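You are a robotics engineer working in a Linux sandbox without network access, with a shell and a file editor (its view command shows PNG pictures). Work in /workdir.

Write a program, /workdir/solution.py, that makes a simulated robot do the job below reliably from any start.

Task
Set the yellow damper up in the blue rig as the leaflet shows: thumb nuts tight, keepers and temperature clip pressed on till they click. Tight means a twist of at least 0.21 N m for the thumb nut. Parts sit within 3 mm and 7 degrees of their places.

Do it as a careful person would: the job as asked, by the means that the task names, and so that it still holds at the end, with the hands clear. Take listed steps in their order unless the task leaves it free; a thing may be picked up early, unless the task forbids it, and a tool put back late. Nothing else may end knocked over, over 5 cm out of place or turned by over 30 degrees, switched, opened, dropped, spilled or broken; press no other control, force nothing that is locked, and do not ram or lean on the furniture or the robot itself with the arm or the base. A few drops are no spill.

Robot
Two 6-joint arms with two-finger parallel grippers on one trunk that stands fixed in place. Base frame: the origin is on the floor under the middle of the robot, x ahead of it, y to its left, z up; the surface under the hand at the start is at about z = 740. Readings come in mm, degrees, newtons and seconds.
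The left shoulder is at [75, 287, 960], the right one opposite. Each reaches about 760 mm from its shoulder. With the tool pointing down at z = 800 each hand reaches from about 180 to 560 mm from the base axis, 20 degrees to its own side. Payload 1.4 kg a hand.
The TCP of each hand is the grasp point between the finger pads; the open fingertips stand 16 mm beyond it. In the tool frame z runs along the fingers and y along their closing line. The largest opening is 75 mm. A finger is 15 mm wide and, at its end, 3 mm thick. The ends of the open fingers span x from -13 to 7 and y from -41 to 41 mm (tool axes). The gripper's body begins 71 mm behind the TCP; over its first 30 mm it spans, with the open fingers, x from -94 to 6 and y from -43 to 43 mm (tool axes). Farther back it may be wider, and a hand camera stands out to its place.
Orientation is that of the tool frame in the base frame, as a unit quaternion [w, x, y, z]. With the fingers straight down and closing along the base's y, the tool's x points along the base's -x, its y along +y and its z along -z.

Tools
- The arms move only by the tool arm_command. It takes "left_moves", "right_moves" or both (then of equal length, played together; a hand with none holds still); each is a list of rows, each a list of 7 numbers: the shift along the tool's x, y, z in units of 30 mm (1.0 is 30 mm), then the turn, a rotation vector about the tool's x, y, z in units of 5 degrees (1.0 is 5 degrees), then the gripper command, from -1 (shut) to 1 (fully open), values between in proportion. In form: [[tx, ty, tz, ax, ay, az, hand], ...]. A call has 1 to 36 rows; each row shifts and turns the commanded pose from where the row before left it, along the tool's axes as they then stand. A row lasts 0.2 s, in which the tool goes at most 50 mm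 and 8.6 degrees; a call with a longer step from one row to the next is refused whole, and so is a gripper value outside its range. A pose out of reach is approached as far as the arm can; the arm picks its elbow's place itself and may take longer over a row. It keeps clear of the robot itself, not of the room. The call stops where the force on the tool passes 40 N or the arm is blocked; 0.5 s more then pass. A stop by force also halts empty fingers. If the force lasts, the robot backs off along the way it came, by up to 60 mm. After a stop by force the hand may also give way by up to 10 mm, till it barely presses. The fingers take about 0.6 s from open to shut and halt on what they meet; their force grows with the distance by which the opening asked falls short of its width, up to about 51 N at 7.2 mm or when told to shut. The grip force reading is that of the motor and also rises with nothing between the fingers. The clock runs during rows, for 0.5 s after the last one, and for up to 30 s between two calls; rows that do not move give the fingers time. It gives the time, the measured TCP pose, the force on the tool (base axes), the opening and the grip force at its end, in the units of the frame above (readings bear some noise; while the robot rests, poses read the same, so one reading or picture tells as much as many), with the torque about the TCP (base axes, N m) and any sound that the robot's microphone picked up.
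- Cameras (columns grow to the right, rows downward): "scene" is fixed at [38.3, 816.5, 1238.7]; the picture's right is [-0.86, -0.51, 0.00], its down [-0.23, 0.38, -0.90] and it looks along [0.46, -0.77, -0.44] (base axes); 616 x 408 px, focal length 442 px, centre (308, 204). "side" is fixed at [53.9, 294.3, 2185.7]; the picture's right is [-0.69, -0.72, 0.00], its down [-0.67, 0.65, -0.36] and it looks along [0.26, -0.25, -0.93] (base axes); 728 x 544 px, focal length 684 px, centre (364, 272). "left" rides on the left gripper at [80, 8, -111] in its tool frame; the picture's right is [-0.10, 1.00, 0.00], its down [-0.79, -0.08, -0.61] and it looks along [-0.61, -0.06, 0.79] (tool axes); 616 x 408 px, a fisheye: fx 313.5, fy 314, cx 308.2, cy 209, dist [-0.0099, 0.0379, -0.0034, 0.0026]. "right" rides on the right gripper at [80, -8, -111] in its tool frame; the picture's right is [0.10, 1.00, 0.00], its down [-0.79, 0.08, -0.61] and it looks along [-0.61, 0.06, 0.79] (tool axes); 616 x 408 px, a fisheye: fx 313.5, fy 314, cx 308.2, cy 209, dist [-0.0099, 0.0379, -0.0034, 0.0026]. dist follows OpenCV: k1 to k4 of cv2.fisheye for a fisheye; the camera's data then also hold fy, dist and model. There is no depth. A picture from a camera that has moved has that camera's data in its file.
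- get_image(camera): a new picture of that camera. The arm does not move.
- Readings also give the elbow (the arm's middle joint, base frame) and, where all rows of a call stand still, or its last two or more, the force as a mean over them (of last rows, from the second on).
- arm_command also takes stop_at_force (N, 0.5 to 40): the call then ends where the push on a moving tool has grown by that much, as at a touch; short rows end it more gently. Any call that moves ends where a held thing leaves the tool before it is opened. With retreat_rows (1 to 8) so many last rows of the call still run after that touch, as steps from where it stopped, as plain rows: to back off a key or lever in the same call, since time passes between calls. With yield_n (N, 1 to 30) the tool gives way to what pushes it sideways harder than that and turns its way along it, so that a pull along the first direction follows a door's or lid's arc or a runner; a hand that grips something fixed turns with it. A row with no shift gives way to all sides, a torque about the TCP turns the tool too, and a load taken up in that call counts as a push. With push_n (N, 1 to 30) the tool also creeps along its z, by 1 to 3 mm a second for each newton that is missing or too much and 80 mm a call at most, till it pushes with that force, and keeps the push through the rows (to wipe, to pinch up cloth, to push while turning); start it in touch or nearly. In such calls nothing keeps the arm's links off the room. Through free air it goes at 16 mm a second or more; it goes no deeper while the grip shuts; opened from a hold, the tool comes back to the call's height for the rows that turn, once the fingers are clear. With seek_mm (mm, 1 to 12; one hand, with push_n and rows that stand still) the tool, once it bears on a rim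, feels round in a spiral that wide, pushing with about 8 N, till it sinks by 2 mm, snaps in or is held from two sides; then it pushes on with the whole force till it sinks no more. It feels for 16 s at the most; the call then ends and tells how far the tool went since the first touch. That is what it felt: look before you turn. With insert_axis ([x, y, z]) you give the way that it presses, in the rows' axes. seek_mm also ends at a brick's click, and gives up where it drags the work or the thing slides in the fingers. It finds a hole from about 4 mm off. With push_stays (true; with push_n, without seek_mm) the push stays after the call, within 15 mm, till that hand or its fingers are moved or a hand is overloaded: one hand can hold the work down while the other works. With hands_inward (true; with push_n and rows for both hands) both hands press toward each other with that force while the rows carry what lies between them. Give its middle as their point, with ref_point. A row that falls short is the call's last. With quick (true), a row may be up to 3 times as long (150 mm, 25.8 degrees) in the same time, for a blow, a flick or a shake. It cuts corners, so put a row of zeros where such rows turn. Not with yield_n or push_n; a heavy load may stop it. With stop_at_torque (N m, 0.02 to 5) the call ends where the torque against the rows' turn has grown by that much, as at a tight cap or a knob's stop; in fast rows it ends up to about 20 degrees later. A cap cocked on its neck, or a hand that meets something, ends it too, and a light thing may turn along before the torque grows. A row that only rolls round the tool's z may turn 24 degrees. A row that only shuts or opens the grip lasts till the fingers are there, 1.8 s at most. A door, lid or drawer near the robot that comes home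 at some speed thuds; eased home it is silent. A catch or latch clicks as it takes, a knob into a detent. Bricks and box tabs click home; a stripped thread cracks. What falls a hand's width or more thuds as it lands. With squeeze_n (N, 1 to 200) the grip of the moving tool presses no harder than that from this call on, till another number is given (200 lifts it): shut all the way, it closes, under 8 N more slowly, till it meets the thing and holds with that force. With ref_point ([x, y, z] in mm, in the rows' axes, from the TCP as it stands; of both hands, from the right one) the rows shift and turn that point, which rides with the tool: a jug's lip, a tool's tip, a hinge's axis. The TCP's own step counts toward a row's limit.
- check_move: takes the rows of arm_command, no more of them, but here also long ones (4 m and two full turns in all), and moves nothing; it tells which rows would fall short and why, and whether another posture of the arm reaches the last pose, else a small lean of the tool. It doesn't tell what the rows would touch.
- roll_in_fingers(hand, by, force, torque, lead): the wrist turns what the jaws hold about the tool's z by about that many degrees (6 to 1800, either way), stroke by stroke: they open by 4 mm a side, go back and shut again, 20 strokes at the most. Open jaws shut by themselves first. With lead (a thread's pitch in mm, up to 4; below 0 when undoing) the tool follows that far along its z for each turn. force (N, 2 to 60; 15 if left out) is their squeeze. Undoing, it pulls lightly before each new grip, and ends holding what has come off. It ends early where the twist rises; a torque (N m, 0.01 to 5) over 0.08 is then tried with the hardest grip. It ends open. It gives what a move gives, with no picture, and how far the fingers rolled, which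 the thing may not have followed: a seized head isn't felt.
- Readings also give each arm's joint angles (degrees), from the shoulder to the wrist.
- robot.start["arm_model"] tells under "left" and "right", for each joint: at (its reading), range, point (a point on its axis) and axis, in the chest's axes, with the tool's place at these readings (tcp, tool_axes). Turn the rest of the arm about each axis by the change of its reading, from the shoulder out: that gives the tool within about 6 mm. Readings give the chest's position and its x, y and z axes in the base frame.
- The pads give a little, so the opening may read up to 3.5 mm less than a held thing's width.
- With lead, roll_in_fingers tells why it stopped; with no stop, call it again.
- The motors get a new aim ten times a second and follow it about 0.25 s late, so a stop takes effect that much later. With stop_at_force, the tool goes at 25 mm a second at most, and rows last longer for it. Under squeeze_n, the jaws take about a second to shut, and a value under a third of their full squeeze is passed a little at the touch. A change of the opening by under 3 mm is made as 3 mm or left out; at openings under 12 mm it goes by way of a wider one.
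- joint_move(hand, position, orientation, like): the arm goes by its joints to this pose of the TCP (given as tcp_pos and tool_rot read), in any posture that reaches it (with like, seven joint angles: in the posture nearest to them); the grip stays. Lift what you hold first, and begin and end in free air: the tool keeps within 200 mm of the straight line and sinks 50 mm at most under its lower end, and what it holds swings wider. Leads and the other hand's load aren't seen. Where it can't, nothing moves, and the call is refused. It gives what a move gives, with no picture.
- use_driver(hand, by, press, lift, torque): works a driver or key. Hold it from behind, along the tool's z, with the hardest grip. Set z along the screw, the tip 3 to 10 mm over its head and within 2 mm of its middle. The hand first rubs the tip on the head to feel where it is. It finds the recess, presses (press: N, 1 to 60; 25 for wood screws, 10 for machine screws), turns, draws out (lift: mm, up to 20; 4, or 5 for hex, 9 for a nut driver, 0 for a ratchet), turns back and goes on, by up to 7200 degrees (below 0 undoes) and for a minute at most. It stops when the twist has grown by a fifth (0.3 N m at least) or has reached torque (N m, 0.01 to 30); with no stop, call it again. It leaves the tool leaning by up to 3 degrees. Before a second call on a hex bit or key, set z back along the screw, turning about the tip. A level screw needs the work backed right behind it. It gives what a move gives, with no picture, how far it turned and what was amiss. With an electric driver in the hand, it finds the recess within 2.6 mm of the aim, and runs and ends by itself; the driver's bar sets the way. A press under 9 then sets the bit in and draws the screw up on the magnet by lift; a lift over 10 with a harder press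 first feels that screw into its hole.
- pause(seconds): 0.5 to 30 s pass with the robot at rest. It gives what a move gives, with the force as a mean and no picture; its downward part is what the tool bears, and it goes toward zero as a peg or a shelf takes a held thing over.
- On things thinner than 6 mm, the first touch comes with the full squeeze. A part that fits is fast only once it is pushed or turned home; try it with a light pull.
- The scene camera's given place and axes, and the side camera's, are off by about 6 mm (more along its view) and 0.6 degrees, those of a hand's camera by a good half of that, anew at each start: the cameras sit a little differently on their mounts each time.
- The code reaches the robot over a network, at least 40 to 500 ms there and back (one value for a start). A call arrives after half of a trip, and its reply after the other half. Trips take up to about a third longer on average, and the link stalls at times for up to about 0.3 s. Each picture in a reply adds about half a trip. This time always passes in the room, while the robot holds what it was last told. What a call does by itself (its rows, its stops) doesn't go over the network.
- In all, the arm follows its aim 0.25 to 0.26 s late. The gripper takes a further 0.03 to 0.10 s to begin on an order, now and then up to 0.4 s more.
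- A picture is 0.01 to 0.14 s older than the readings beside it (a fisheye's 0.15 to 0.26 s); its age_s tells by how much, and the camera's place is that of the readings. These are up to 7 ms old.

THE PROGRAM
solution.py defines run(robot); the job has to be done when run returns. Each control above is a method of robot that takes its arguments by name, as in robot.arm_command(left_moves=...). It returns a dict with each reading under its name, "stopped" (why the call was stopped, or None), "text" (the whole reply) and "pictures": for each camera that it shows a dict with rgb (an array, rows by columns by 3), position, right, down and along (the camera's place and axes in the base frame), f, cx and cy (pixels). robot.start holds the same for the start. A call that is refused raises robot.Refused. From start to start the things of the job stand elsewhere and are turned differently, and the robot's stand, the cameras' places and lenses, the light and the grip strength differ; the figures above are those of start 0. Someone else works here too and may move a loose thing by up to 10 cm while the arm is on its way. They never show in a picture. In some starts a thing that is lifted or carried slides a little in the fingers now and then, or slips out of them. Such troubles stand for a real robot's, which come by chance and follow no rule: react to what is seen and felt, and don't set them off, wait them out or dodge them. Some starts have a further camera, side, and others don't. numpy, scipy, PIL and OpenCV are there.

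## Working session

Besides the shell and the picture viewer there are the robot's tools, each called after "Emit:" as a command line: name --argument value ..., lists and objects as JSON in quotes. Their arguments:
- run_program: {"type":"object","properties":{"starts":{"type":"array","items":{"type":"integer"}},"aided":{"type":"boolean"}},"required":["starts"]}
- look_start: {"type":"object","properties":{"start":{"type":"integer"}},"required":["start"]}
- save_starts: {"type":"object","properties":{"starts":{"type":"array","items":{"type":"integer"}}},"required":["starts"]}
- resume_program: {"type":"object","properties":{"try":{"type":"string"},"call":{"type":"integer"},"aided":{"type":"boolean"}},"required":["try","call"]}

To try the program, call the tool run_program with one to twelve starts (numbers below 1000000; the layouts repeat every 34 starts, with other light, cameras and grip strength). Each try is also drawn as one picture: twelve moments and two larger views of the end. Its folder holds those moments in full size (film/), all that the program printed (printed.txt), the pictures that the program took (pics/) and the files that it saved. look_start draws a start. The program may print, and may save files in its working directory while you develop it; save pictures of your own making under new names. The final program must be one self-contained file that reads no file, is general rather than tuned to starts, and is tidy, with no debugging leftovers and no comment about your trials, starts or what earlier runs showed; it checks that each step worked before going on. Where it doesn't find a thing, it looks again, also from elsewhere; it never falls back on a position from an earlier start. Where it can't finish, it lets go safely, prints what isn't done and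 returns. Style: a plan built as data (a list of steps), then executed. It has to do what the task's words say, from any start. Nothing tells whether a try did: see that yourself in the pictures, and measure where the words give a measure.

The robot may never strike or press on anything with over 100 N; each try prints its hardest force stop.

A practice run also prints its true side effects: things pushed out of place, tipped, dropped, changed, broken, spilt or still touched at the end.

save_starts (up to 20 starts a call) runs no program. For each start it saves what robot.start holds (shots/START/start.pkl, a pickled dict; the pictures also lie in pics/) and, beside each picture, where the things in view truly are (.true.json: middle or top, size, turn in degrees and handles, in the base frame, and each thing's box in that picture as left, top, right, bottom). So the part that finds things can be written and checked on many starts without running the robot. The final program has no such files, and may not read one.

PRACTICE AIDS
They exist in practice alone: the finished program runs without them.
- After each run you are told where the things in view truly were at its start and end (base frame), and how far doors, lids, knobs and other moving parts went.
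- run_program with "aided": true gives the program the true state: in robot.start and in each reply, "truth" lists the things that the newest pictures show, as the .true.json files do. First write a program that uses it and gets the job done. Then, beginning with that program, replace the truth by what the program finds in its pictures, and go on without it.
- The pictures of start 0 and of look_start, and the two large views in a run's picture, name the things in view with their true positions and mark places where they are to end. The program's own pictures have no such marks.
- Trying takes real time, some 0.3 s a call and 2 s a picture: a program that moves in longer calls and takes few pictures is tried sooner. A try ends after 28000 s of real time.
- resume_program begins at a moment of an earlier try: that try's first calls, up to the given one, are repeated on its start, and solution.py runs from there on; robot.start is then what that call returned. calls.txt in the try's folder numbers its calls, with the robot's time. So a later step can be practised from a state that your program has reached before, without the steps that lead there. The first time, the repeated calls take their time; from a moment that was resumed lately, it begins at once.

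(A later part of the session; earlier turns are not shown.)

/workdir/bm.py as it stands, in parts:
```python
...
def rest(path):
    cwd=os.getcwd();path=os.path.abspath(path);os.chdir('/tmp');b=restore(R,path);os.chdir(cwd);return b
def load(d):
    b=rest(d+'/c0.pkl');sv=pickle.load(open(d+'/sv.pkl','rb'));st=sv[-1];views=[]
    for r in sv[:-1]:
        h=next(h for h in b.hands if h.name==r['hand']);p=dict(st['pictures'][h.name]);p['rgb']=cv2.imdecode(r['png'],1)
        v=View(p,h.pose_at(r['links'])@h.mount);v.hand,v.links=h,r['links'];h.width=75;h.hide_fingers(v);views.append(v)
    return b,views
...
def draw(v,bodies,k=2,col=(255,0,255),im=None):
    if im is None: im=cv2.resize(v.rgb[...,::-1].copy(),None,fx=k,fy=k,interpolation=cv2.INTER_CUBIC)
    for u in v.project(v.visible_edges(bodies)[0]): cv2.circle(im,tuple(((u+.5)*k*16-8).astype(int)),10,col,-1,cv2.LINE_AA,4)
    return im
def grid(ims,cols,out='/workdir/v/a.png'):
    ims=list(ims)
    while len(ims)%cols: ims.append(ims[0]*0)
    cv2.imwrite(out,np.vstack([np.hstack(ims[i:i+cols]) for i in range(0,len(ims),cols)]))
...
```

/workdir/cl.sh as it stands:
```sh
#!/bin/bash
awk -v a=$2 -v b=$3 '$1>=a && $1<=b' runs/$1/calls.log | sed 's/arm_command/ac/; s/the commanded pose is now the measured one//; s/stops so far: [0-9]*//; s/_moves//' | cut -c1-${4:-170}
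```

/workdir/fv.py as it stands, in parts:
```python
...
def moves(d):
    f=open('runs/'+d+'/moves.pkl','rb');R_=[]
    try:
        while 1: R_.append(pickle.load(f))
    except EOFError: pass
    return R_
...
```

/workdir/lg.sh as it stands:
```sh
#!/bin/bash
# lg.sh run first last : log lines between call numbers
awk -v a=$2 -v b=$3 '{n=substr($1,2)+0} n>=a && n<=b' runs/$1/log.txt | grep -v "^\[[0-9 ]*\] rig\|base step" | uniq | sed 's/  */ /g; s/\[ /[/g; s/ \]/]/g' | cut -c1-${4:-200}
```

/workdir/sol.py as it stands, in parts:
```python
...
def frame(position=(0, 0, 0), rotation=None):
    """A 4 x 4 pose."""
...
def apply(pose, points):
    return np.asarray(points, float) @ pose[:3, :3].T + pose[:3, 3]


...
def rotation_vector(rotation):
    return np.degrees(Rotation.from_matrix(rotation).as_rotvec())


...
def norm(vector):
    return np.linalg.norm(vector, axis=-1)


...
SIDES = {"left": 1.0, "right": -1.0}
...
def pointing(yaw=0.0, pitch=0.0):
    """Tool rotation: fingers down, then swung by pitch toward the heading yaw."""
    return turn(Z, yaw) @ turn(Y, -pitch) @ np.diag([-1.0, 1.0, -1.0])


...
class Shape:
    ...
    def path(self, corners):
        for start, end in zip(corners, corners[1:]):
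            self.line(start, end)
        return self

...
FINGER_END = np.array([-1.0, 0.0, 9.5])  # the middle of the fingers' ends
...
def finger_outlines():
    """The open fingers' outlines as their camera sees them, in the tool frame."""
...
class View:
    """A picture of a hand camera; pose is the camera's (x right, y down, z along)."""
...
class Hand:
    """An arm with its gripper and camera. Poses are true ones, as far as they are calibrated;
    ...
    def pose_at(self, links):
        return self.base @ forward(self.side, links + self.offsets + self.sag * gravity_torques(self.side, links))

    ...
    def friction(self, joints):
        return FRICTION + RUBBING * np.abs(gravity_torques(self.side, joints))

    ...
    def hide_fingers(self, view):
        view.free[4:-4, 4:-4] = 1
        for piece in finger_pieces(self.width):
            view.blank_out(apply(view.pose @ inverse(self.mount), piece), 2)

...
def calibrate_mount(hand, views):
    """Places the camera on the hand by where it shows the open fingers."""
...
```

```bash
cd /workdir && ./cl.sh 048_start117 958 1002 | cut -c1-230; cat > /tmp/q.py <<'E'
import sys;sys.path.insert(0,'/workdir')
from fv import *
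d='048_start117';b=rest('runs/%s/c10.pkl'%d);h=b.hands[1]
for m in moves(d):
    if 958<=m['n']<=1002:
        P=h.pose_at(m['q1']);print(m['n'],m['q1'].round(1),(m['aims'][-1]-m['q1']).round(1),m['load'].round(1),apply(P,FINGER_END).round(1),rotation_vector(P[:3,:3]@pointing().T).round())
E
python /tmp/q.py
```

```text
958 pause 1722.5 right [613.4, -27.4, 851.9] F[6.7, 1.4, -8.9] T[-0.12, -0.15, -0.01] w28.8 {'seconds': 0.5} 
960 ac 1723.7 right [613.5, -27.4, 852.9] F[3.1, 0.0, -8.7] T[-0.13, -0.12, -0.04] w28.8 {'right': 2} 
961 ac 1725.3 right [613.6, -27.3, 853.3] F[3.0, 0.3, -8.9] T[-0.14, -0.07, -0.03] w28.8 {'right': 5} 
962 ac 1726.9 right [613.8, -27.2, 853.6] F[4.8, 0.0, -9.0] T[-0.2, -0.06, -0.04] w28.8 {'right': 5} 
963 ac 1728.5 right [613.8, -27.2, 854.0] F[5.1, 1.1, -8.4] T[-0.22, -0.03, -0.03] w28.8 {'right': 5} 
964 ac 1730.6 right [612.8, -29.3, 848.9] F[1.9, 1.0, -2.7] T[-0.05, -0.02, -0.01] w28.8 {'right': 5}  | stopped in row 5 (right hand): the arm was blocked; 
965 joint_move 1731.4 right [612.7, -30.1, 848.2] F[1.1, 0.9, -1.5] T[-0.08, 0.04, 0.0] w28.8 {} 
966 ac 1732.6 right [612.8, -30.3, 848.1] F[0.9, 1.5, -0.1] T[-0.03, 0.05, 0.03] w28.8 {'right': 3} 
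967 ac 1734.2 right [612.4, -27.3, 847.9] F[-6.9, -4.5, 1.9] T[0.07, -0.18, 0.09] w28.8 {'right': 5} 
968 ac 1735.2 right [613.4, -30.3, 849.0] F[6.9, 2.7, 0.0] T[0.02, 0.2, -0.02] w28.8 {'right': 2} 
969 ac 1736.4 right [613.3, -30.3, 848.2] F[2.1, 1.3, -0.6] T[0.01, 0.15, 0.03] w28.8 {'right': 3} 
970 ac 1737.8 right [613.3, -30.2, 848.2] F[0.2, -0.1, 1.0] T[0.02, -0.05, 0.01] w39.6 {'right': 3} 
971 ac 1739.6 right [614.6, -30.0, 874.2] F[-0.3, 0.6, -1.6] T[0.02, 0.0, -0.01] w39.6 {'right': 6} 
972 joint_move 1740.4 right [613.0, -30.7, 874.0] F[-0.6, 0.2, -1.9] T[0.02, -0.03, 0.01] w39.6 {} 
973 ac 1742.7 right [601.9, -36.7, 885.3] F[4.8, 2.9, 0.4] T[0.0, 0.01, 0.02] w39.6 {'right': 8} 
974 pause 1743.8 right [601.9, -36.9, 885.3] F[3.5, 1.9, 0.0] T[-0.03, 0.04, 0.03] w39.6 {'seconds': 0.5} 
976 joint_move 1744.7 right [601.9, -36.9, 885.4] F[3.7, 0.0, 0.1] T[0.01, -0.01, 0.04] w39.6 {} 
977 ac 1748.2 right [589.0, -21.7, 882.7] F[4.9, 2.8, -0.5] T[-0.02, 0.09, 0.05] w39.6 {'right': 14} 
978 pause 1749.3 right [589.1, -21.8, 882.8] F[4.5, 2.2, -1.0] T[-0.03, 0.07, 0.04] w39.6 {'seconds': 0.5} 
980 joint_move 1752.0 right [588.9, -21.6, 882.9] F[3.9, 2.0, 0.6] T[-0.06, 0.06, 0.09] w39.6 {} 
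981 ac 1754.9 right [598.1, -31.6, 874.3] F[2.6, 1.4, 0.1] T[-0.02, 0.03, -0.05] w39.6 {'right': 10} 
982 pause 1756.0 right [598.1, -31.7, 874.2] F[0.4, 1.1, 0.3] T[-0.01, 0.02, -0.05] w39.6 {'seconds': 0.5} 
984 ac 1757.8 right [605.9, -32.2, 865.8] F[-4.8, -2.0, 0.1] T[-0.03, 0.02, -0.02] w39.6 {'right': 5} 
985 ac 1759.4 right [608.3, -30.9, 865.5] F[-4.1, -2.4, 1.3] T[-0.05, -0.04, -0.01] w39.6 {'right': 5} 
986 ac 1761.0 right [607.3, -30.8, 862.3] F[-4.0, -1.3, 0.5] T[-0.01, -0.02, 0.02] w39.6 {'right': 5} 
987 ac 1762.6 right [606.6, -30.7, 861.9] F[-2.1, -0.8, 0.5] T[-0.04, -0.07, -0.02] w39.6 {'right': 5} 
988 ac 1764.2 right [603.7, -32.4, 859.3] F[-5.4, -1.2, -0.3] T[0.06, -0.04, -0.04] w39.6 {'right': 5} 
989 ac 1765.8 right [604.6, -32.2, 860.0] F[-2.3, -1.1, 1.5] T[0.0, 0.05, -0.05] w39.6 {'right': 5} 
990 ac 1767.3 right [607.9, -29.8, 844.3] F[-5.2, -1.7, 1.0] T[0.01, 0.04, 0.01] w39.6 {'right': 5} 
991 ac 1769.0 right [611.1, -26.5, 846.7] F[-5.3, -2.5, 0.3] T[0.02, 0.04, 0.0] w39.6 {'right': 5} 
992 ac 1770.7 right [609.9, -24.8, 846.7] F[-5.2, -1.8, -0.3] T[0.01, -0.02, -0.05] w39.6 {'right': 5} 
993 ac 1772.3 right [610.0, -24.8, 846.7] F[-4.6, -3.2, 0.3] T[0.08, 0.0, 0.02] w29.1 {'right': 2} 
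994 ac 1774.7 right [603.2, -24.8, 836.8] F[-0.5, 1.1, 2.4] T[0.04, -0.18, 0.07] w29.1 {'right': 9, 'stop_at_torque': 0.42} 
995 ac 1776.2 right [607.7, -20.2, 847.5] F[-0.2, -1.8, 6.6] T[0.22, 0.02, 0.04] w29.1 {'right': 5} 
996 ac 1778.0 right [611.2, -23.4, 849.4] F[0.7, -0.1, 1.5] T[0.0, -0.18, -0.06] w29.1 {'right': 6} 
997 ac 1779.2 right [611.1, -23.0, 849.4] F[-1.5, -1.0, -0.5] T[0.07, -0.14, 0.01] w29.1 {'right': 3} 
998 ac 1780.4 right [611.0, -22.7, 849.3] F[-1.8, -1.5, -0.7] T[0.01, -0.01, 0.01] w39.0 {'right': 2} 
999 ac 1782.8 right [607.7, -28.4, 841.7] F[4.0, 0.8, -1.1] T[-0.04, 0.03, -0.04] w39.0 {'right': 9} 
1000 ac 1784.0 right [608.3, -29.5, 841.5] F[1.8, 0.7, 0.0] T[0.09, -0.1, -0.02] w29.4 {'right': 2} 
1001 ac 1787.5 right [604.0, -22.0, 847.4] F[-0.1, 0.7, 0.9] T[-0.25, 0.17, -0.03] w29.4 {'right': 12, 'stop_at_torque': 0.42}  | stopped in row 12 (right hand): the arm 
1002 joint_move 1788.4 right [613.0, -15.2, 873.9] F[0.0, 0.8, 2.9] T[-0.24, 0.18, 0.02] w29.4 {} 
960 [ 21.3  61.1  48.7  32.4  64.1 -30.3] [ 0.4 -5.4 -2.6 -3.2 -4.4  1. ] [ 0.1 -4.2 -1.3 -2.2 -3.3  0.7] [  -0.7 -100.8  107.6] [ 24. -41.  57.]
961 [ 21.3  61.1  48.7  32.4  64.1 -30.2] [ 0.4 -5.4 -2.6 -3.6 -4.7  0.9] [ 0.1 -4.2 -1.3 -2.2 -3.3  0.7] [  -0.6 -100.7  108. ] [ 24. -41.  56.]
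962 [ 21.3  61.1  48.7  32.3  64.1 -30.2] [ 0.4 -5.4 -2.5 -4.2 -5.1  0.9] [ 0.1 -4.2 -1.3 -2.2 -3.3  0.7] [  -0.4 -100.6  108.3] [ 24. -41.  56.]
963 [ 21.3  61.   48.8  32.2  64.  -30.2] [ 0.4 -5.3 -2.7 -4.6 -5.4  0.9] [ 0.1 -4.2 -1.3 -2.2 -3.3  0.7] [  -0.4 -100.6  108.7] [ 24. -41.  56.]
966 [ 21.2  61.4  48.9  32.6  64.3 -30.4] [ 0.   0.  -0.1  0.  -0.   0. ] [0. 0. 0. 0. 0. 0.] [  -1.3 -103.8  102.7] [ 24. -40.  56.]
967 [ 21.7  62.5  46.4  34.6  65.3 -29.8] [ 0.9  1.8 -1.4 -0.1  0.4  1. ] [0. 0. 0. 0. 0. 0.] [  -1.7 -100.9  102.3] [ 23. -40.  56.]
968 [ 21.3  61.2  49.2  32.3  65.  -30. ] [-0.2 -1.3  0.6 -0.3 -1.4 -0.9] [0. 0. 0. 0. 0. 0.] [  -0.7 -103.8  103.6] [ 23. -41.  56.]
969 [ 21.3  61.3  49.2  32.2  65.  -29.9] [-0.  -0.1 -0.   0.  -0.  -0.1] [0. 0. 0. 0. 0. 0.] [  -0.8 -103.8  102.8] [ 23. -40.  56.]
970 [ 21.3  61.3  49.2  32.3  65.  -29.9] [-0.  -0.1  0.   0.  -0.  -0.1] [0. 0. 0. 0. 0. 0.] [  -0.8 -103.7  102.8] [ 23. -40.  56.]
971 [ 21.3  60.7  44.4  37.4  65.  -29.9] [-0.1 -1.7 -1.8  1.8 -0.1 -0.1] [0. 0. 0. 0. 0. 0.] [   0.3 -103.4  128.8] [ 23. -41.  56.]
973 [ 24.1  55.5  50.2  36.7  79.4 -14.7] [ 0.4 -1.8  0.7 -0.8  0.8  0.7] [ 0.  -0.1 -0.7  0.6 -0.  -0. ] [ -11.  -111.1  139. ] [ 14. -38.  40.]
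977 [ 33.7  49.7  66.   21.5 117.9  24.8] [ 0.4 -1.9  1.  -1.1  0.9  0.8] [ 0.  -0.3 -0.3 -0.1 -0.1 -0.1] [ -20.  -100.1  136.4] [ -1. -50.  -3.]
981 [27.  49.  67.7 19.1 92.   0.2] [-0.5 -0.2  0.3 -0.5 -0.8 -0.4] [ 0.  -0.4  0.  -0.4  0.1  0.1] [ -12.9 -107.1  128.4] [ 10. -44.  24.]
984 [26.5 51.  66.2 18.2 91.5  0.2] [-0.4  1.6 -1.8 -0.6 -0.5 -0.1] [-0.1 -0.3 -0.7  0.2 -0.   0.2] [  -5.  -107.8  120. ] [ 10. -44.  24.]
985 [26.5 51.5 65.5 18.1 91.4  0.5] [-0.3  1.5 -1.1 -0.7 -0.6  0.6] [-0.1 -0.3 -0.7  0.2 -0.   0.2] [  -2.6 -106.5  119.7] [ 10. -45.  23.]
986 [26.5 51.8 65.4 18.2 91.2  0.6] [-0.3  1.4 -1.   0.9 -0.7  0.5] [-0.1 -0.3 -0.7  0.2 -0.   0.2] [  -3.6 -106.4  116.4] [ 10. -44.  23.]
987 [26.5 51.8 65.5 18.3 91.   0.6] [-0.3  1.5 -1.1  1.4 -0.5  0.5] [-0.1 -0.3 -0.7  0.2 -0.   0.2] [  -4.3 -106.3  116. ] [ 11. -44.  23.]
988 [26.5 51.9 65.4 19.4 91.1  0.4] [-0.3  1.4 -1.   0.9 -0.6 -0.5] [-0.1 -0.3 -0.7  0.2 -0.   0.2] [  -7.3 -108.   113.3] [ 10. -43.  24.]
989 [26.4 51.9 65.4 19.1 91.   0.3] [-0.3  1.4 -1.  -0.6 -0.5 -0.5] [-0.1 -0.3 -0.7  0.2 -0.   0.2] [  -6.4 -107.8  114. ] [ 10. -43.  24.]
990 [26.8 54.2 64.7 17.7 92.1  0.3] [ 0.3  1.4 -1.1 -1.4  0.6 -0.5] [ 0.1 -0.1  0.   0.1  0.2  0.2] [  -2.9 -105.6   98.2] [  9. -43.  24.]
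991 [26.9 54.4 64.3 16.9 92.1  0.2] [ 0.4  1.2 -0.7 -1.4  0.6 -0.4] [ 0.1 -0.1  0.   0.1  0.2  0.2] [   0.4 -102.3  100.7] [ 10. -44.  24.]
992 [27.  54.3 64.3 16.9 91.5  0.2] [ 0.4  1.3 -0.7 -0.1 -0.4 -0.4] [ 0.1 -0.1  0.   0.1  0.2  0.2] [  -0.9 -100.5  100.7] [ 10. -44.  24.]
993 [27.  54.3 64.3 16.9 91.6  0.2] [ 0.4  1.2 -0.7 -0.1 -0.5 -0.4] [ 0.1 -0.1  0.   0.1  0.2  0.2] [  -0.8 -100.5  100.7] [ 10. -44.  24.]
994 [ 33.6  75.7  22.   54.3 125.2  42.3] [0.2 1.6 0.2 1.1 0.8 1. ] [-0.  -0.3  0.3 -0.8  0.2  0.2] [  -6.3 -105.8   88.5] [ -9. -43. -18.]
995 [ 34.5  77.4  17.4  55.5 128.7  44.3] [ 0.4  4.6 -2.6  4.7 -2.1 -0.1] [-0.  -0.3  0.3 -0.8  0.2  0.2] [  -1.6 -101.5   99.5] [-10. -46. -20.]
996 [ 33.7  75.1  21.5  52.8 126.7  42.6] [-0.5 -1.3  1.7 -0.1 -2.  -0.7] [-0.  -0.3  0.3 -0.8  0.2  0.2] [   1.8 -104.4  101.5] [ -9. -46. -19.]
997 [ 33.8  75.4  20.8  53.2 126.9  42.7] [-0.1 -0.4  0.7 -0.4 -0.2 -0.1] [0. 0. 0. 0. 0. 0.] [   1.7 -104.1  101.5] [ -9. -46. -19.]
998 [ 33.8  75.4  20.8  53.2 126.9  42.7] [-0.1 -0.4  0.7 -0.4 -0.2 -0.1] [0. 0. 0. 0. 0. 0.] [   1.7 -103.8  101.4] [ -9. -46. -19.]
999 [26.8 54.4 65.  17.1 91.7  0.2] [-0.4 -1.6  0.4 -0.8 -0.8 -0.6] [0. 0. 0. 0. 0. 0.] [  -3.1 -104.2   95.6] [ 10. -43.  24.]
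1000 [26.7 54.4 65.  17.1 91.6 -0. ] [-0.2 -1.6  0.4 -0.8 -0.8 -0.4] [0. 0. 0. 0. 0. 0.] [  -2.5 -105.3   95.4] [ 10. -43.  24.]
1001 [ 35.9  78.9  15.6  59.4 136.4  60.2] [-0.7  8.7 -0.8 17.7 -3.6  1.5] [ 0.1 -0.1 -0.6 -0.1 -0.   0.3] [  -5.2 -104.6   99.7] [-11. -51. -34.]
```

```bash
cd /workdir && cat > mvs.py <<'E'
from fv import *
d,c,n0,n1=sys.argv[1],*map(int,sys.argv[2:5]);b=rest('runs/%s/c%d.pkl'%(d,c))
for m in moves(d):
    if n0<=m['n']<=n1:
        h=next(h for h in b.hands if h.name==m['hand']);P=h.pose_at(m['q1'])
        print(m['n'],h.name[0],m['q1'].round(1),(m['aims'][-1]-m['q1']).round(1),apply(P,FINGER_END).round(1),'F',m['F'].round().astype(int),'w',m['w'],len(m['aims']),(m['stop'] or '')[20:60])
E
python mvs.py 048_start117 10 941 960
```

```text
941 r [ -2.4  38.2 121.9 -24.5  93.    0.5] [ 0.4  1.  -0.8  0.4  0.5  0.4] [ -89.  -406.7   11. ] F [-4  0  2] w 29.1 1 
942 r [ -2.4  33.  121.9 -19.   93.    0.4] [ 0.4 -1.8 -1.2  0.8  0.5  0.4] [ -91.4 -406.4   37.6] F [ 0 -1 -4] w 29.1 6 
944 r [ 21.2  61.6  44.3  36.6  64.  -30.8] [ 0.3  0.6 -0.2 -0.3 -1.  -0.7] [   1.3 -101.   123.4] F [-6 -2  0] w 29.1 17 
947 r [ 21.4  61.3  48.4  33.1  64.  -30.6] [ 0.4  1.2  0.2 -1.2 -0.8  0.7] [  -2.6 -100.3  106.7] F [1 0 1] w 29.1 4 
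948 r [ 21.4  61.7  48.4  32.6  64.3 -30.4] [ 0.4  0.7  0.2 -1.4 -1.3  0.5] [  -1.3 -100.9  102.7] F [ 0 -2  1] w 28.8 3 
949 r [ 21.3  61.6  48.4  32.5  64.2 -30.4] [ 0.5 -2.2  0.2 -1.5 -1.5  0.6] [  -0.6 -100.9  104.2] F [ 5  0 -2] w 28.8 3 
950 r [ 21.3  61.6  48.4  32.5  64.2 -30.4] [ 0.5 -2.8  0.2 -1.5 -1.9  0.6] [  -0.6 -100.9  104.5] F [ 6  2 -4] w 28.8 3 
951 r [ 21.4  61.4  48.8  32.2  64.2 -30.4] [ 0.5 -3.3 -0.2 -1.2 -2.2  0.6] [  -0.8 -100.8  104.9] F [ 9  3 -4] w 28.8 3 
952 r [ 21.4  61.4  48.7  32.4  64.2 -30.3] [ 0.5 -3.7 -0.  -1.5 -2.5  0.7] [  -0.9 -100.7  105. ] F [ 4  1 -5] w 28.8 3 
953 r [ 21.4  61.4  48.7  32.4  64.2 -30.3] [ 0.5 -4.2 -0.1 -1.8 -2.9  0.7] [  -1.  -100.8  105.2] F [ 5  0 -7] w 28.8 3 
954 r [ 21.3  61.2  49.   32.3  64.2 -30.3] [ 0.5 -4.6 -0.3 -1.9 -3.2  0.9] [  -1.2 -101.   105.6] F [ 9  3 -6] w 28.8 3 
955 r [ 21.4  61.2  49.   32.3  64.2 -30.3] [ 0.5 -4.9 -0.3 -2.2 -3.5  1. ] [  -1.2 -100.9  105.7] F [ 9  2 -8] w 28.8 3 
956 r [ 21.3  61.2  48.9  32.3  64.1 -30.3] [ 0.5 -5.4 -0.3 -2.6 -3.7  1.2] [  -1.1 -100.9  106. ] F [ 7  1 -9] w 28.8 3 
957 r [ 21.3  61.2  48.9  32.2  64.1 -30.3] [ 0.5 -5.8 -0.3 -2.9 -4.   1.3] [  -0.8 -100.8  106.5] F [ 6  2 -8] w 28.8 3 
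960 r [ 21.3  61.1  48.7  32.4  64.1 -30.3] [ 0.4 -5.4 -2.6 -3.2 -4.4  1. ] [  -0.7 -100.8  107.6] F [ 3  0 -9] w 28.8 1 
```

```bash
cd /workdir && grep -n "SETBACK" runs/048_start114/log.txt runs/048_start107/log.txt runs/048_start111/log.txt | grep -v "forced\|nowhere\|tipped" | cut -c1-170
```

```text
runs/048_start114/log.txt:25:[143 303] SETBACK stopped in row 7 (right hand): the arm was blocked; the commanded pose is now the measured one
runs/048_start114/log.txt:85:[374 663] SETBACK it wouldn't go on
runs/048_start114/log.txt:130:[526 936] SETBACK something is in the hand's way
runs/048_start114/log.txt:454:[1284 2298] SETBACK something is in the hand's way
runs/048_start114/log.txt:662:[1885 3391] SETBACK it has slid too far in the fingers
runs/048_start114/log.txt:676:[1935 3475] SETBACK something is in the hand's way
runs/048_start114/log.txt:720:[2038 3657] SETBACK it has shifted
runs/048_start114/log.txt:741:[2075 3726] SETBACK it isn't where it was
runs/048_start114/log.txt:752:[2125 3818] SETBACK it has shifted
runs/048_start107/log.txt:144:[363 693] SETBACK it isn't where it was
runs/048_start107/log.txt:407:[1001 1984] SETBACK stopped in row 1 (right hand): the force on the tool passed its limit at 40 N (the readings are from after the stop); th
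runs/048_start111/log.txt:10:[94 202] SETBACK it isn't where it was
runs/048_start111/log.txt:282:[722 1420] SETBACK something is in the hand's way
```

```bash
cd /workdir && ./lg.sh 048_start107 945 1002 170 | grep -v cand | tail -12; python mvs.py 048_start107 10 985 1003; echo; ./lg.sh 048_start114 112 150 170;  python mvs.py 048_start114 1 126 145
```

```text
[947 1854] stroke 103.78 None 623.36 [-0.07 0.17 0.07] [-2.34 2.17 -3.57] 
[952 1865] stroke 104.00 None 727.35 [-0.09 0.05 0.09] [-3.22 2.49 -3.89] 
[957 1877] stroke 103.97 None 831.32 [0.02 -0.02 0.09] [-3.25 2.77 -4.71] 
[962 1888] stroke 103.53 None 934.85 [-0.1 0.18 0.11] [-3.26 2.48 -4.11] 
[967 1900] stroke 104.21 None 1039.06 [0.07 -0.07 0.05] [-4.27 3.34 -3.97] 
[972 1911] stroke 103.71 None 1142.77 [-0.07 0.14 0.08] [-2.12 1.98 -2.81] 
[977 1923] stroke 104.06 None 1246.83 [-0.07 0.1 0.09] [-3.44 2.64 -5.19] 
[982 1935] stroke 103.41 None 1350.24 [-0.14 0.19 0.06] [-3.62 2.46 -4.47] 
[987 1946] stroke 103.90 None 1454.14 [-0.19 0.16 0.09] [-3.34 2.26 -3.84] 
[992 1960] stroke 103.84 None 1557.99 [-0.14 0.17 0.1] [-3.55 2.77 -4.93] 
[997 1976] stroke 104.20 None 1662.19 [0.06 -0.06 0.2] [-3.35 2.92 -4.8] 
[1001 1984] SETBACK stopped in row 1 (right hand): the force on the tool passed its limit at 40 N (the readings are from after the stop); the commanded pose is now the me
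985 r [ 14.5  44.9  75.5  45.9  63.9 -51.5] [ 0.1  1.3 -1.3  1.  -1.1 -0.4] [   1.8 -109.1   92.2] F [-5  0  0] w 39.0 14 
986 r [ 14.5  45.2  75.   46.7  63.6 -52. ] [ 0.1  1.  -0.8  0.2 -0.8  0.2] [   1.1 -108.6   92. ] F [-5 -1  0] w 29.4 1 
987 r [ 25.8  43.   79.1  41.7 114.9  55.4] [ 0.6  1.2 -1.8  1.1  1.5  2.2] [  -2.6 -100.7   91.8] F [-4 -2  0] w 29.4 15 
988 r [ 25.6  43.   79.1  41.7 114.8  55.3] [ 0.2  0.   0.  -0.1  0.1  0.1] [  -2.2 -102.6   91.8] F [1 0 0] w 29.4 2 
989 r [ 25.5  43.   79.1  41.8 114.8  55.3] [ 0.3  0.   0.  -0.1  0.1  0.1] [  -2.2 -102.7   91.8] F [ 0  1 -1] w 38.4 1 
990 r [ 14.4  45.   75.8  45.5  63.6 -51.3] [ 0.1  1.2 -1.6  1.3 -0.8 -0.6] [   1.6 -108.8   90.4] F [-5  0  0] w 38.4 14 
991 r [ 14.4  45.2  75.4  46.2  63.5 -52. ] [ 0.1  1.1 -1.1  0.6 -0.7  0.1] [   1.  -108.8   90.8] F [-6  0  0] w 28.8 1 
992 r [ 25.9  43.2  79.1  41.6 114.9  55.4] [ 0.6  1.1 -2.1  1.5  1.7  2.2] [  -2.8 -100.2   90.3] F [-5 -2  0] w 28.8 27 
993 r [ 25.6  43.1  79.2  41.6 114.8  55.5] [ 0.3  0.1 -0.1 -0.   0.1 -0.1] [  -2.5 -102.5   90.5] F [1 1 0] w 28.8 2 
994 r [ 25.6  43.1  79.2  41.5 114.8  55.2] [ 0.3  0.1 -0.1  0.1  0.1  0.2] [  -2.4 -102.4   90.5] F [ 1 -1  0] w 38.7 1 
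995 r [ 14.4  45.2  75.7  45.6  63.5 -51.7] [ 0.2  1.1 -1.4  1.1 -0.7 -0.1] [   1.7 -109.    89.6] F [-5  0  0] w 38.7 14 
996 r [ 14.4  45.4  75.2  46.4  63.3 -52.2] [ 0.2  0.9 -0.9  0.3 -0.5  0.3] [   1.2 -108.6   90.3] F [-7  0 -1] w 29.4 1 
997 r [ 25.8  43.2  79.1  41.5 114.8  55.8] [ 0.7  0.9 -1.8  1.2  1.9  2. ] [  -2.6 -100.1   90. ] F [-5 -3 -1] w 29.4 27 
998 r [ 25.6  43.2  79.1  41.6 114.8  55.9] [ 0.3  0.  -0.  -0.1 -0.  -0.1] [  -2.2 -102.4   90.2] F [1 0 1] w 29.4 2 
999 r [ 25.5  43.2  79.2  41.6 114.8  55.7] [ 0.3  0.1 -0.1 -0.1  0.   0.1] [  -2.3 -102.6   90.1] F [2 1 0] w 38.4 1 
1000 r [ 14.4  45.3  75.5  45.7  63.7 -51.7] [ 0.1  1.  -1.1  0.9 -0.8 -0.2] [   2.2 -108.8   89.7] F [-4 -1 -1] w 38.4 14 
1003 r [ 14.5  45.2  75.4  46.3  63.4 -51.9] [-0. -0.  0.  0.  0.  0.] [   0.1 -107.9   90.6] F [-1 -1  1] w 28.8 2 

[112 234] held step [0.11 0.57 0.84 0.07 -0.13 -0.07] sup 0.53 n 321
[122 251] over [0.12 -0.14 1.63 0.65 0.5 0.07] [-0.28 0.08 -1.]
[124 254] dipped 7.04 [-0.13 0.74 14.96 1.03 0.83 0.16] [-2.7 1.1 -1.4]
[125 256] down [-0.07 0.98 -0.43 0.76 -0.07 0.17] [3.3 -2.1 2.]
[130 262] after step [-0.29 -0.27 -0.29 0.14 -0.12 -0.15] sup 0.59 n 336 [0.59, 0.59, 0.24, 0.17, 0.18, 0.26, 0.25, 0.25, 0.13]
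[130 262] there 0.59 0.06 0.71
[130 262] STEP 0 ok cpu 11.15 [([615.0, 255.0, 795.0], -90.0, 0, [760.0, 831.0])]
[130 262] checkpoint c1
[130 262] == crosshead on the carriage right 28.58 9.60 True 0.00 pitch 60.00 at [0. 0. 36.] [156.69 -350.55 0.]
[136 289] pick look step [3.15 -0.84 1.28 0. 0. 0.14] sup 0.62 n 364 0.00
[142 300] shut 9.00 9.60 [0.72 0.41 0.69 -0.29 -0.26 -0.37]
[143 303] SETBACK stopped in row 7 (right hand): the arm was blocked; the commanded pose is now the measured one
[150 312] held step [-0.39 1.06 0.88 0.45 0.87 0.11] sup 0.71 n 313
126 l [ 15.   58.2  62.6  35.9 124.6  55.7] [-0.1 -0.   0.1 -0.   0.  -0. ] [  0.  147.7  54.3] F [0 0 1] w 9.0 2 
127 l [ 15.   58.2  62.6  35.9 124.6  55.7] [-0.1 -0.   0.1 -0.  -0.  -0. ] [  0.  147.8  54.4] F [ 2 -1  0] w 20.0 1 
128 l [ 15.   56.2  60.1  40.5 124.6  55.7] [-0.1 -1.7 -1.3  1.1 -0.  -0.2] [ -0.4 147.5  81. ] F [-1  0 -2] w 20.0 6 
132 l [-65.   11.4  96.6  72.5  90.1   0. ] [-0.4 -1.   0.7  0.5 -0.8 -0.7] [-438.3  472.8  208.8] F [1 2 0] w 20.0 27 
134 r [-1.5 65.5 59.5 -5.5 72.1 -9.8] [ 0.1  1.4  0.8 -1.  -0.7 -0.7] [ 131.8 -352.6   74.2] F [0 0 2] w 19.5 31 
137 r [ -1.8  70.9  51.4  -3.3  71.6 -10.3] [-0.2  1.4 -0.7  0.2 -0.5 -0.5] [ 146.6 -355.3   65.2] F [-8  0  0] w 19.5 5 
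138 r [ -1.9  70.9  51.3  -3.3  71.4 -10.4] [-0.3  1.4 -0.6  0.6 -0.3 -0.4] [ 146.7 -355.2   65.3] F [-4  0  2] w 19.5 3 
139 r [ -2.1  70.9  51.2  -3.2  71.4 -10.2] [-0.4  1.3 -0.6  1.1 -0.3  0.6] [ 146.6 -357.8   65. ] F [-3  0  2] w 19.5 3 
140 r [-1.7 79.2 41.3 -0.8 72.6 -9.9] [ 0.6  1.7 -1.7  1.3  0.8  0.7] [ 157.1 -356.6   32.9] F [-8 -1  2] w 19.5 8 
141 r [-1.  79.4 40.5 -1.2 72.8 -9.7] [ 0.5  1.6 -1.  -0.5  0.6  0.6] [ 160.4 -349.    37.5] F [-5  1  0] w 19.5 3 
142 r [-1.  79.4 40.5 -1.2 73.  -9.7] [ 0.4  1.6 -0.9 -0.5  0.4  0.6] [ 160.7 -349.2   37.6] F [-3 -1  2] w 9.0 1 
145 r [-1.1 76.7 41.   3.9 72.9 -9.7] [ 0.   0.1 -0.1 -1.   0.  -0. ] [ 151.7 -350.3   49.9] F [ 1  0 -1] w 9.0 2 
```

```bash
cd /workdir && cat > /tmp/q.py <<'E'
import sys;sys.path.insert(0,'/workdir')
from fv import *
W,T=[],[]
for d in sorted(glob.glob('runs/048_*')):
    b=rest(d+'/c0.pkl');M=moves(d[5:])
    for p,m in zip(M,M[1:]):
        if m['stop'] or len(m['aims'])<6 or m['touch']: continue
        h=next(h for h in b.hands if h.name==m['hand'])
        way=np.sign(m['aims'][-1]-m['aims'][-4]);goal=m['aims'][-1]-m['load']-way*h.friction(m['q1'])
        ok=np.abs(m['aims'][-1]-m['aims'][-4])>0.4
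        e=np.where(ok,(m['q1']-goal)*way,np.nan)
        if m['hold']==2 and 37<m['w']<41 and len(p['aims'])==1: W.append(np.r_[e,norm((h.pose_at(m['q1'])-h.pose_at(goal))[:3,3])])
        elif m['hold']==1 and len(m['aims'])>10: T.append(np.r_[e,norm((h.pose_at(m['q1'])-h.pose_at(goal))[:3,3])])
for n,A in (('wheel back',W),('travel',T)): A=np.array(A);print(n,len(A),np.nanmean(A,0),np.nanstd(A,0))
E
python /tmp/q.py; ./lg.sh 048_start114 143 200 150 | head -30
```

```text
wheel back 358 [ 0.01 -0.16 -0.75 -0.61 -0.1  -0.17  3.92] [0.2  2.79 5.21 4.04 0.27 0.31 4.54]
travel 2478 [ 0.06  0.06  0.06 -0.01 -0.04 -0.02  3.76] [0.21 0.75 1.08 0.55 0.36 0.29 3.61]
[143 303] SETBACK stopped in row 7 (right hand): the arm was blocked; the commanded pose is now the measured one
[150 312] held step [-0.39 1.06 0.88 0.45 0.87 0.11] sup 0.71 n 313
[153 319] over [1.45 -0.09 4.01 0.04 -0.11 0.13] [-0.3 0.02 -1.]
[158 326] == crosshead on the carriage right 7.91 9.60 True 0.00 pitch 35.00 at [0. 0. 36.] [19.95 -400.04 0.]
[162 338] pick look step [-3.88 4.64 0.18 -0. -0. -0.08] sup 0.67 n 374 0.00
[167 348] shut 9.00 9.60 [0.9 -0.28 -1.1 -0.02 -0.19 -0.09]
[172 356] held step [0.81 2.29 -0.13 0.23 -0.2 -0.12] sup 0.81 n 290
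[175 361] held step [0.75 2.27 -0.15 0.25 -0.12 -0.06] sup 0.76 n 290
[181 371] over [0.15 0.03 2.5 0.07 0.03 -0.22] [-0.22 -0.12 -1.]
[183 374] dipped -0.97 [-0.79 0.56 22.97 0.06 0.21 -0.11] [-3.3 -1.8 3.6]
[186 377] held step [0.69 2.26 -0.05 0.26 -0.21 -0.07] sup 0.77 n 290
```

```bash
cd /workdir && grep -h calibrated runs/048_start11[3457]/log.txt | sed 's/  */ /g' | cut -c1-400; for r in 048_start114 048_start113; do echo $r; awk '/== /{h=($0~/ right /)?"R":"L"} /held step|pick look/{print h,$0}' runs/$r/log.txt | sed 's/  */ /g; s/\[ /[/g' | awk '{k=$1 $4; if(k!=p) print; p=k}' | grep "^R" | cut -c1-90 | head -24; done; ./cl.sh 048_start114 142 146 | cut -c1-200
```

```text
[84 157] calibrated 22 45.17 [-0. -0.01 0.01 -0. 0.18 -0.09 0.93 0.6 -0.24 0. -0.37 0.12 0.34 0.05 -0. -0.79 0.29 -0.05 -0.14 -0.18 -0.11 -0.02 0.54 0.58 0.61 -0.17 -0. -0.25 0. -0.11 -1.84 -0.76 -1.15
[84 155] calibrated 24 271.00 [-0.2 0.02 0.01 -0.14 0.56 -0.31 0.39 -0.23 -1.3 0. -0.29 -0.11 -0.01 0.19 -0. -0.95 0.98 -0.84 -0.04 -1.5 -0.47 0.04 1.04 0.71 0.37 -2.2 -0. -0.15 0.44 -0.98 1.56 0.08 -0.54
[84 156] calibrated 22 49.12 [-0.01 -0.21 -0. -0.08 0.12 0.01 -1.07 -0.46 1.13 -0. -0.03 -0.19 -0.35 0.08 -0. -0.91 -0.02 -0.11 -0.29 -0.46 -0.23 0.05 -0.1 0.35 1.23 -0.67 0. 0.37 0.17 -0.13 0.07 1.35 0.09
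[84 146] calibrated 23 54.91 [ 0.2 -0.01 -0.01 -0.24 0.05 -0.3 -1.45 -1. -0.56 0. 0.53 -0.25 -0.63 0.23 -0. -0.46 0.16 -0.68 0.94 -0.22 0.01 -0. 0.27 0.69 0.78 -0.53 -0. -0.19 0.03 -0.15 -0.32 -0.6 0.59
048_start114
R [136 289] pick look step [3.15 -0.84 1.28 0. 0. 0.14] sup 0.62 n 364 0.00
R [150 312] held step [-0.39 1.06 0.88 0.45 0.87 0.11] sup 0.71 n 313
R [162 338] pick look step [-3.88 4.64 0.18 -0. -0. -0.08] sup 0.67 n 374 0.00
R [172 356] held step [0.81 2.29 -0.13 0.23 -0.2 -0.12] sup 0.81 n 290
R [396 703] pick look step [-1.58 -0.58 -1.89 -0. -0. 0.11] sup 0.73 n 375 0.00
R [409 726] held step [1.15 2.4 -0.62 0.16 0.07 0.16] sup 0.80 n 273
R [516 918] pick look step [6.31 2.21 -0.32 -0. 0. 0. ] sup 0.75 n 157 0.00
R [573 1020] held step [-0.5 2.11 -2.63 -0.91 1.85 0. ] sup 0.67 n 124
R [803 1453] pick look step [4.88 2.81 -0.43 -0. 0. -0. ] sup 0.63 n 199 0.00
R [813 1469] held step [-0.9 1.39 -0.66 -0.31 0.94 -0.02] sup 0.60 n 144
R [1276 2284] pick look step [5.07 4.23 0.09 -0. 0. -0. ] sup 0.51 n 189 0.00
R [1421 2569] held step [1.52 4.9 -1.38 0.43 -0.08 -0.01] sup 0.63 n 151
R [1723 3097] pick look step [4.97 2.51 -0.12 -0. -0. 0. ] sup 0.73 n 88 0.00
R [1781 3204] held step [1.46 3.36 -1.4 -0.57 1.47 -0.06] sup 0.73 n 54
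R [2005 3594] pick look step [5. 0.45 -1.84 0. -0. 0. ] sup 0.66 n 239 0.00
R [2025 3628] held step [-1.54 1.4 -1.98 2.83 -2.57 -0.07] sup 0.55 n 192
R [2069 3714] pick look step [-0.01 0. -0. -0. -0. 0. ] sup 0.00 n 239 0.00
R [2110 3785] held step [-0.37 2.57 -2.51 0.61 -0.19 -0.02] sup 0.58 n 191
048_start113
R [124 274] pick look step [0.03 -0.55 -0.59 -0. 0. 0.02] sup 0.62 n 372 0.00
R [137 298] held step [0.8 1.19 0.18 -0.07 -0.3 -0.25] sup 0.69 n 268
R [147 319] pick look step [-0.25 0.16 -0.2 -0. 0. 0.06] sup 0.67 n 327 0.00
R [157 340] held step [-0.26 0.84 -0.2 -0.05 -0.26 0.08] sup 0.78 n 228
R [472 886] pick look step [0.57 0. -0.05 0. 0. -0. ] sup 0.52 n 194 0.00
R [481 901] held step [0.15 0.25 0.12 -0.29 0.59 0. ] sup 0.66 n 139
R [498 936] pick look step [0.18 -0.38 0.32 -0. -0. -0.24] sup 0.60 n 353 0.40
R [507 950] held step [0.09 0.11 0.64 -0.09 -0. -0.31] sup 0.42 n 377
R [927 1810] pick look step [0.55 -0.06 -0.1 -0. -0. 0.51] sup 0.52 n 192 0.00
R [937 1831] held step [-0.19 -0.09 -0.06 0.03 0.09 -0. ] sup 0.54 n 142
R [1041 2082] pick look step [0.15 0.19 0.26 0. -0. -0.03] sup 0.62 n 349 0.00
R [1053 2102] held step [-0.16 0.28 -0.17 -0.2 -0.01 -0.18] sup 0.51 n 188
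R [1124 2233] pick look step [0.6 0.76 0.38 -0. 0. -0. ] sup 0.80 n 88 0.00
R [1134 2249] held step [0.09 0.08 0.05 -0.01 0.01 0. ] sup 0.49 n 43
R [1257 2517] pick look step [0.39 -0.59 -0.13 0. 0. -0.56] sup 0.58 n 241 0.00
R [1265 2533] held step [-0.08 0.27 -0.12 -0.69 -0.13 -0.35] sup 0.62 n 220
R [1357 2708] pick look step [0.35 -0.05 0.14 0. -0. -0.01] sup 0.59 n 309 0.00
R [1365 2723] held step [0.14 0.2 -0.26 0.04 0.02 0.14] sup 0.46 n 263
R [1391 2765] pick look step [0.24 0.29 -0.56 0. 0. -0. ] sup 0.69 n 240 0.00
R [1399 2780] held step [0.12 0.27 0.82 -0.93 0.88 0.01] sup 0.67 n 167
R [1422 2821] pick look step [1.76 -0.2 0.02 0. 0. 0. ] sup 0.61 n 241 0.00
R [1432 2841] held step [-0.28 -0.07 0.13 -0.49 0.52 0. ] sup 0.67 n 170
142 ac 300.3 right [768.1, -270.7, 787.9] F[-3.4, -0.7, 1.9] T[-0.12, 0.07, 0.04] w9.0 {'right': 2} 
143 ac 302.9 right [764.5, -270.7, 805.2] F[1.1, 0.3, -1.7] T[0.0, -0.06, 0.03] w9.0 {'right': 7}  | stopped in row 7 (right hand): the arm was blocked; 
144 joint_move 303.8 right [763.1, -271.5, 803.5] F[1.4, 0.1, -1.6] T[0.02, -0.01, -0.02] w9.0 {} 
145 ac 305.1 right [759.9, -271.8, 800.0] F[0.7, 0.1, -0.9] T[0.04, 0.0, 0.02] w9.0 {'right': 3} 
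146 ac 307.4 right [762.3, -271.1, 831.4] F[1.9, 0.1, -2.7] T[-0.03, -0.01, 0.02] w9.0 {'right': 6} 
```

```bash
cd /workdir && grep -H calibrated runs/04[3-8]_*/log.txt | awk '{print substr($1,6,12),$4,$5}' | sort -k3 -n -r | head -12; cat > t_cal.py <<'E'
from bm import *
def raw(d):
    sv=pickle.load(open(d+'/sv.pkl','rb'));st=sv[-1]
    class Rb: start=st;Refused=Exception
    hands=[Hand(Rb,n) for n in SIDES];views=[]
    for r in sv[:-1]:
        h=next(h for h in hands if h.name==r['hand']);p=dict(st['pictures'][h.name]);p['rgb']=cv2.imdecode(r['png'],1)
        v=View(p,h.pose_at(r['links'])@h.mount);v.hand,v.links=h,r['links'];h.hide_fingers(v);views.append(v)
    return hands,views
if __name__=='__main__':
    ims=[]
    for d in sys.argv[1:]:
        hands,views=raw('runs/'+d)
        for h in hands:
            own=[v for v in views if v.hand is h];m0=h.mount;calibrate_mount(h,own);print(d,h.name,(h.mount-m0)[:3,3])
            v=copy.copy(own[0]);v.rgb=np.mean([o.rgb for o in own],0).astype(np.uint8);v.pose=h.mount;v.free=np.ones_like(v.free)
            ims.append(draw(v,[(finger_outlines(),frame())],2)[300:816,100:1132])
    grid(ims,1)
E
python t_cal.py 048_start114
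```

```text
048_start114 24 271.00
043_start58/ 22 120.68
043_start49/ 23 71.71
043_start59/ 23 67.54
048_start116 22 65.41
047_start103 18 65.03
046_start68/ 22 64.83
043_start53/ 22 61.13
047_start107 22 60.31
046_start82/ 22 60.00
048_start107 22 56.92
043_start36/ 23 56.29
048_start114 left [-0.48  5.77 -2.46]
048_start114 right [3.17 3.98 0.02]
```

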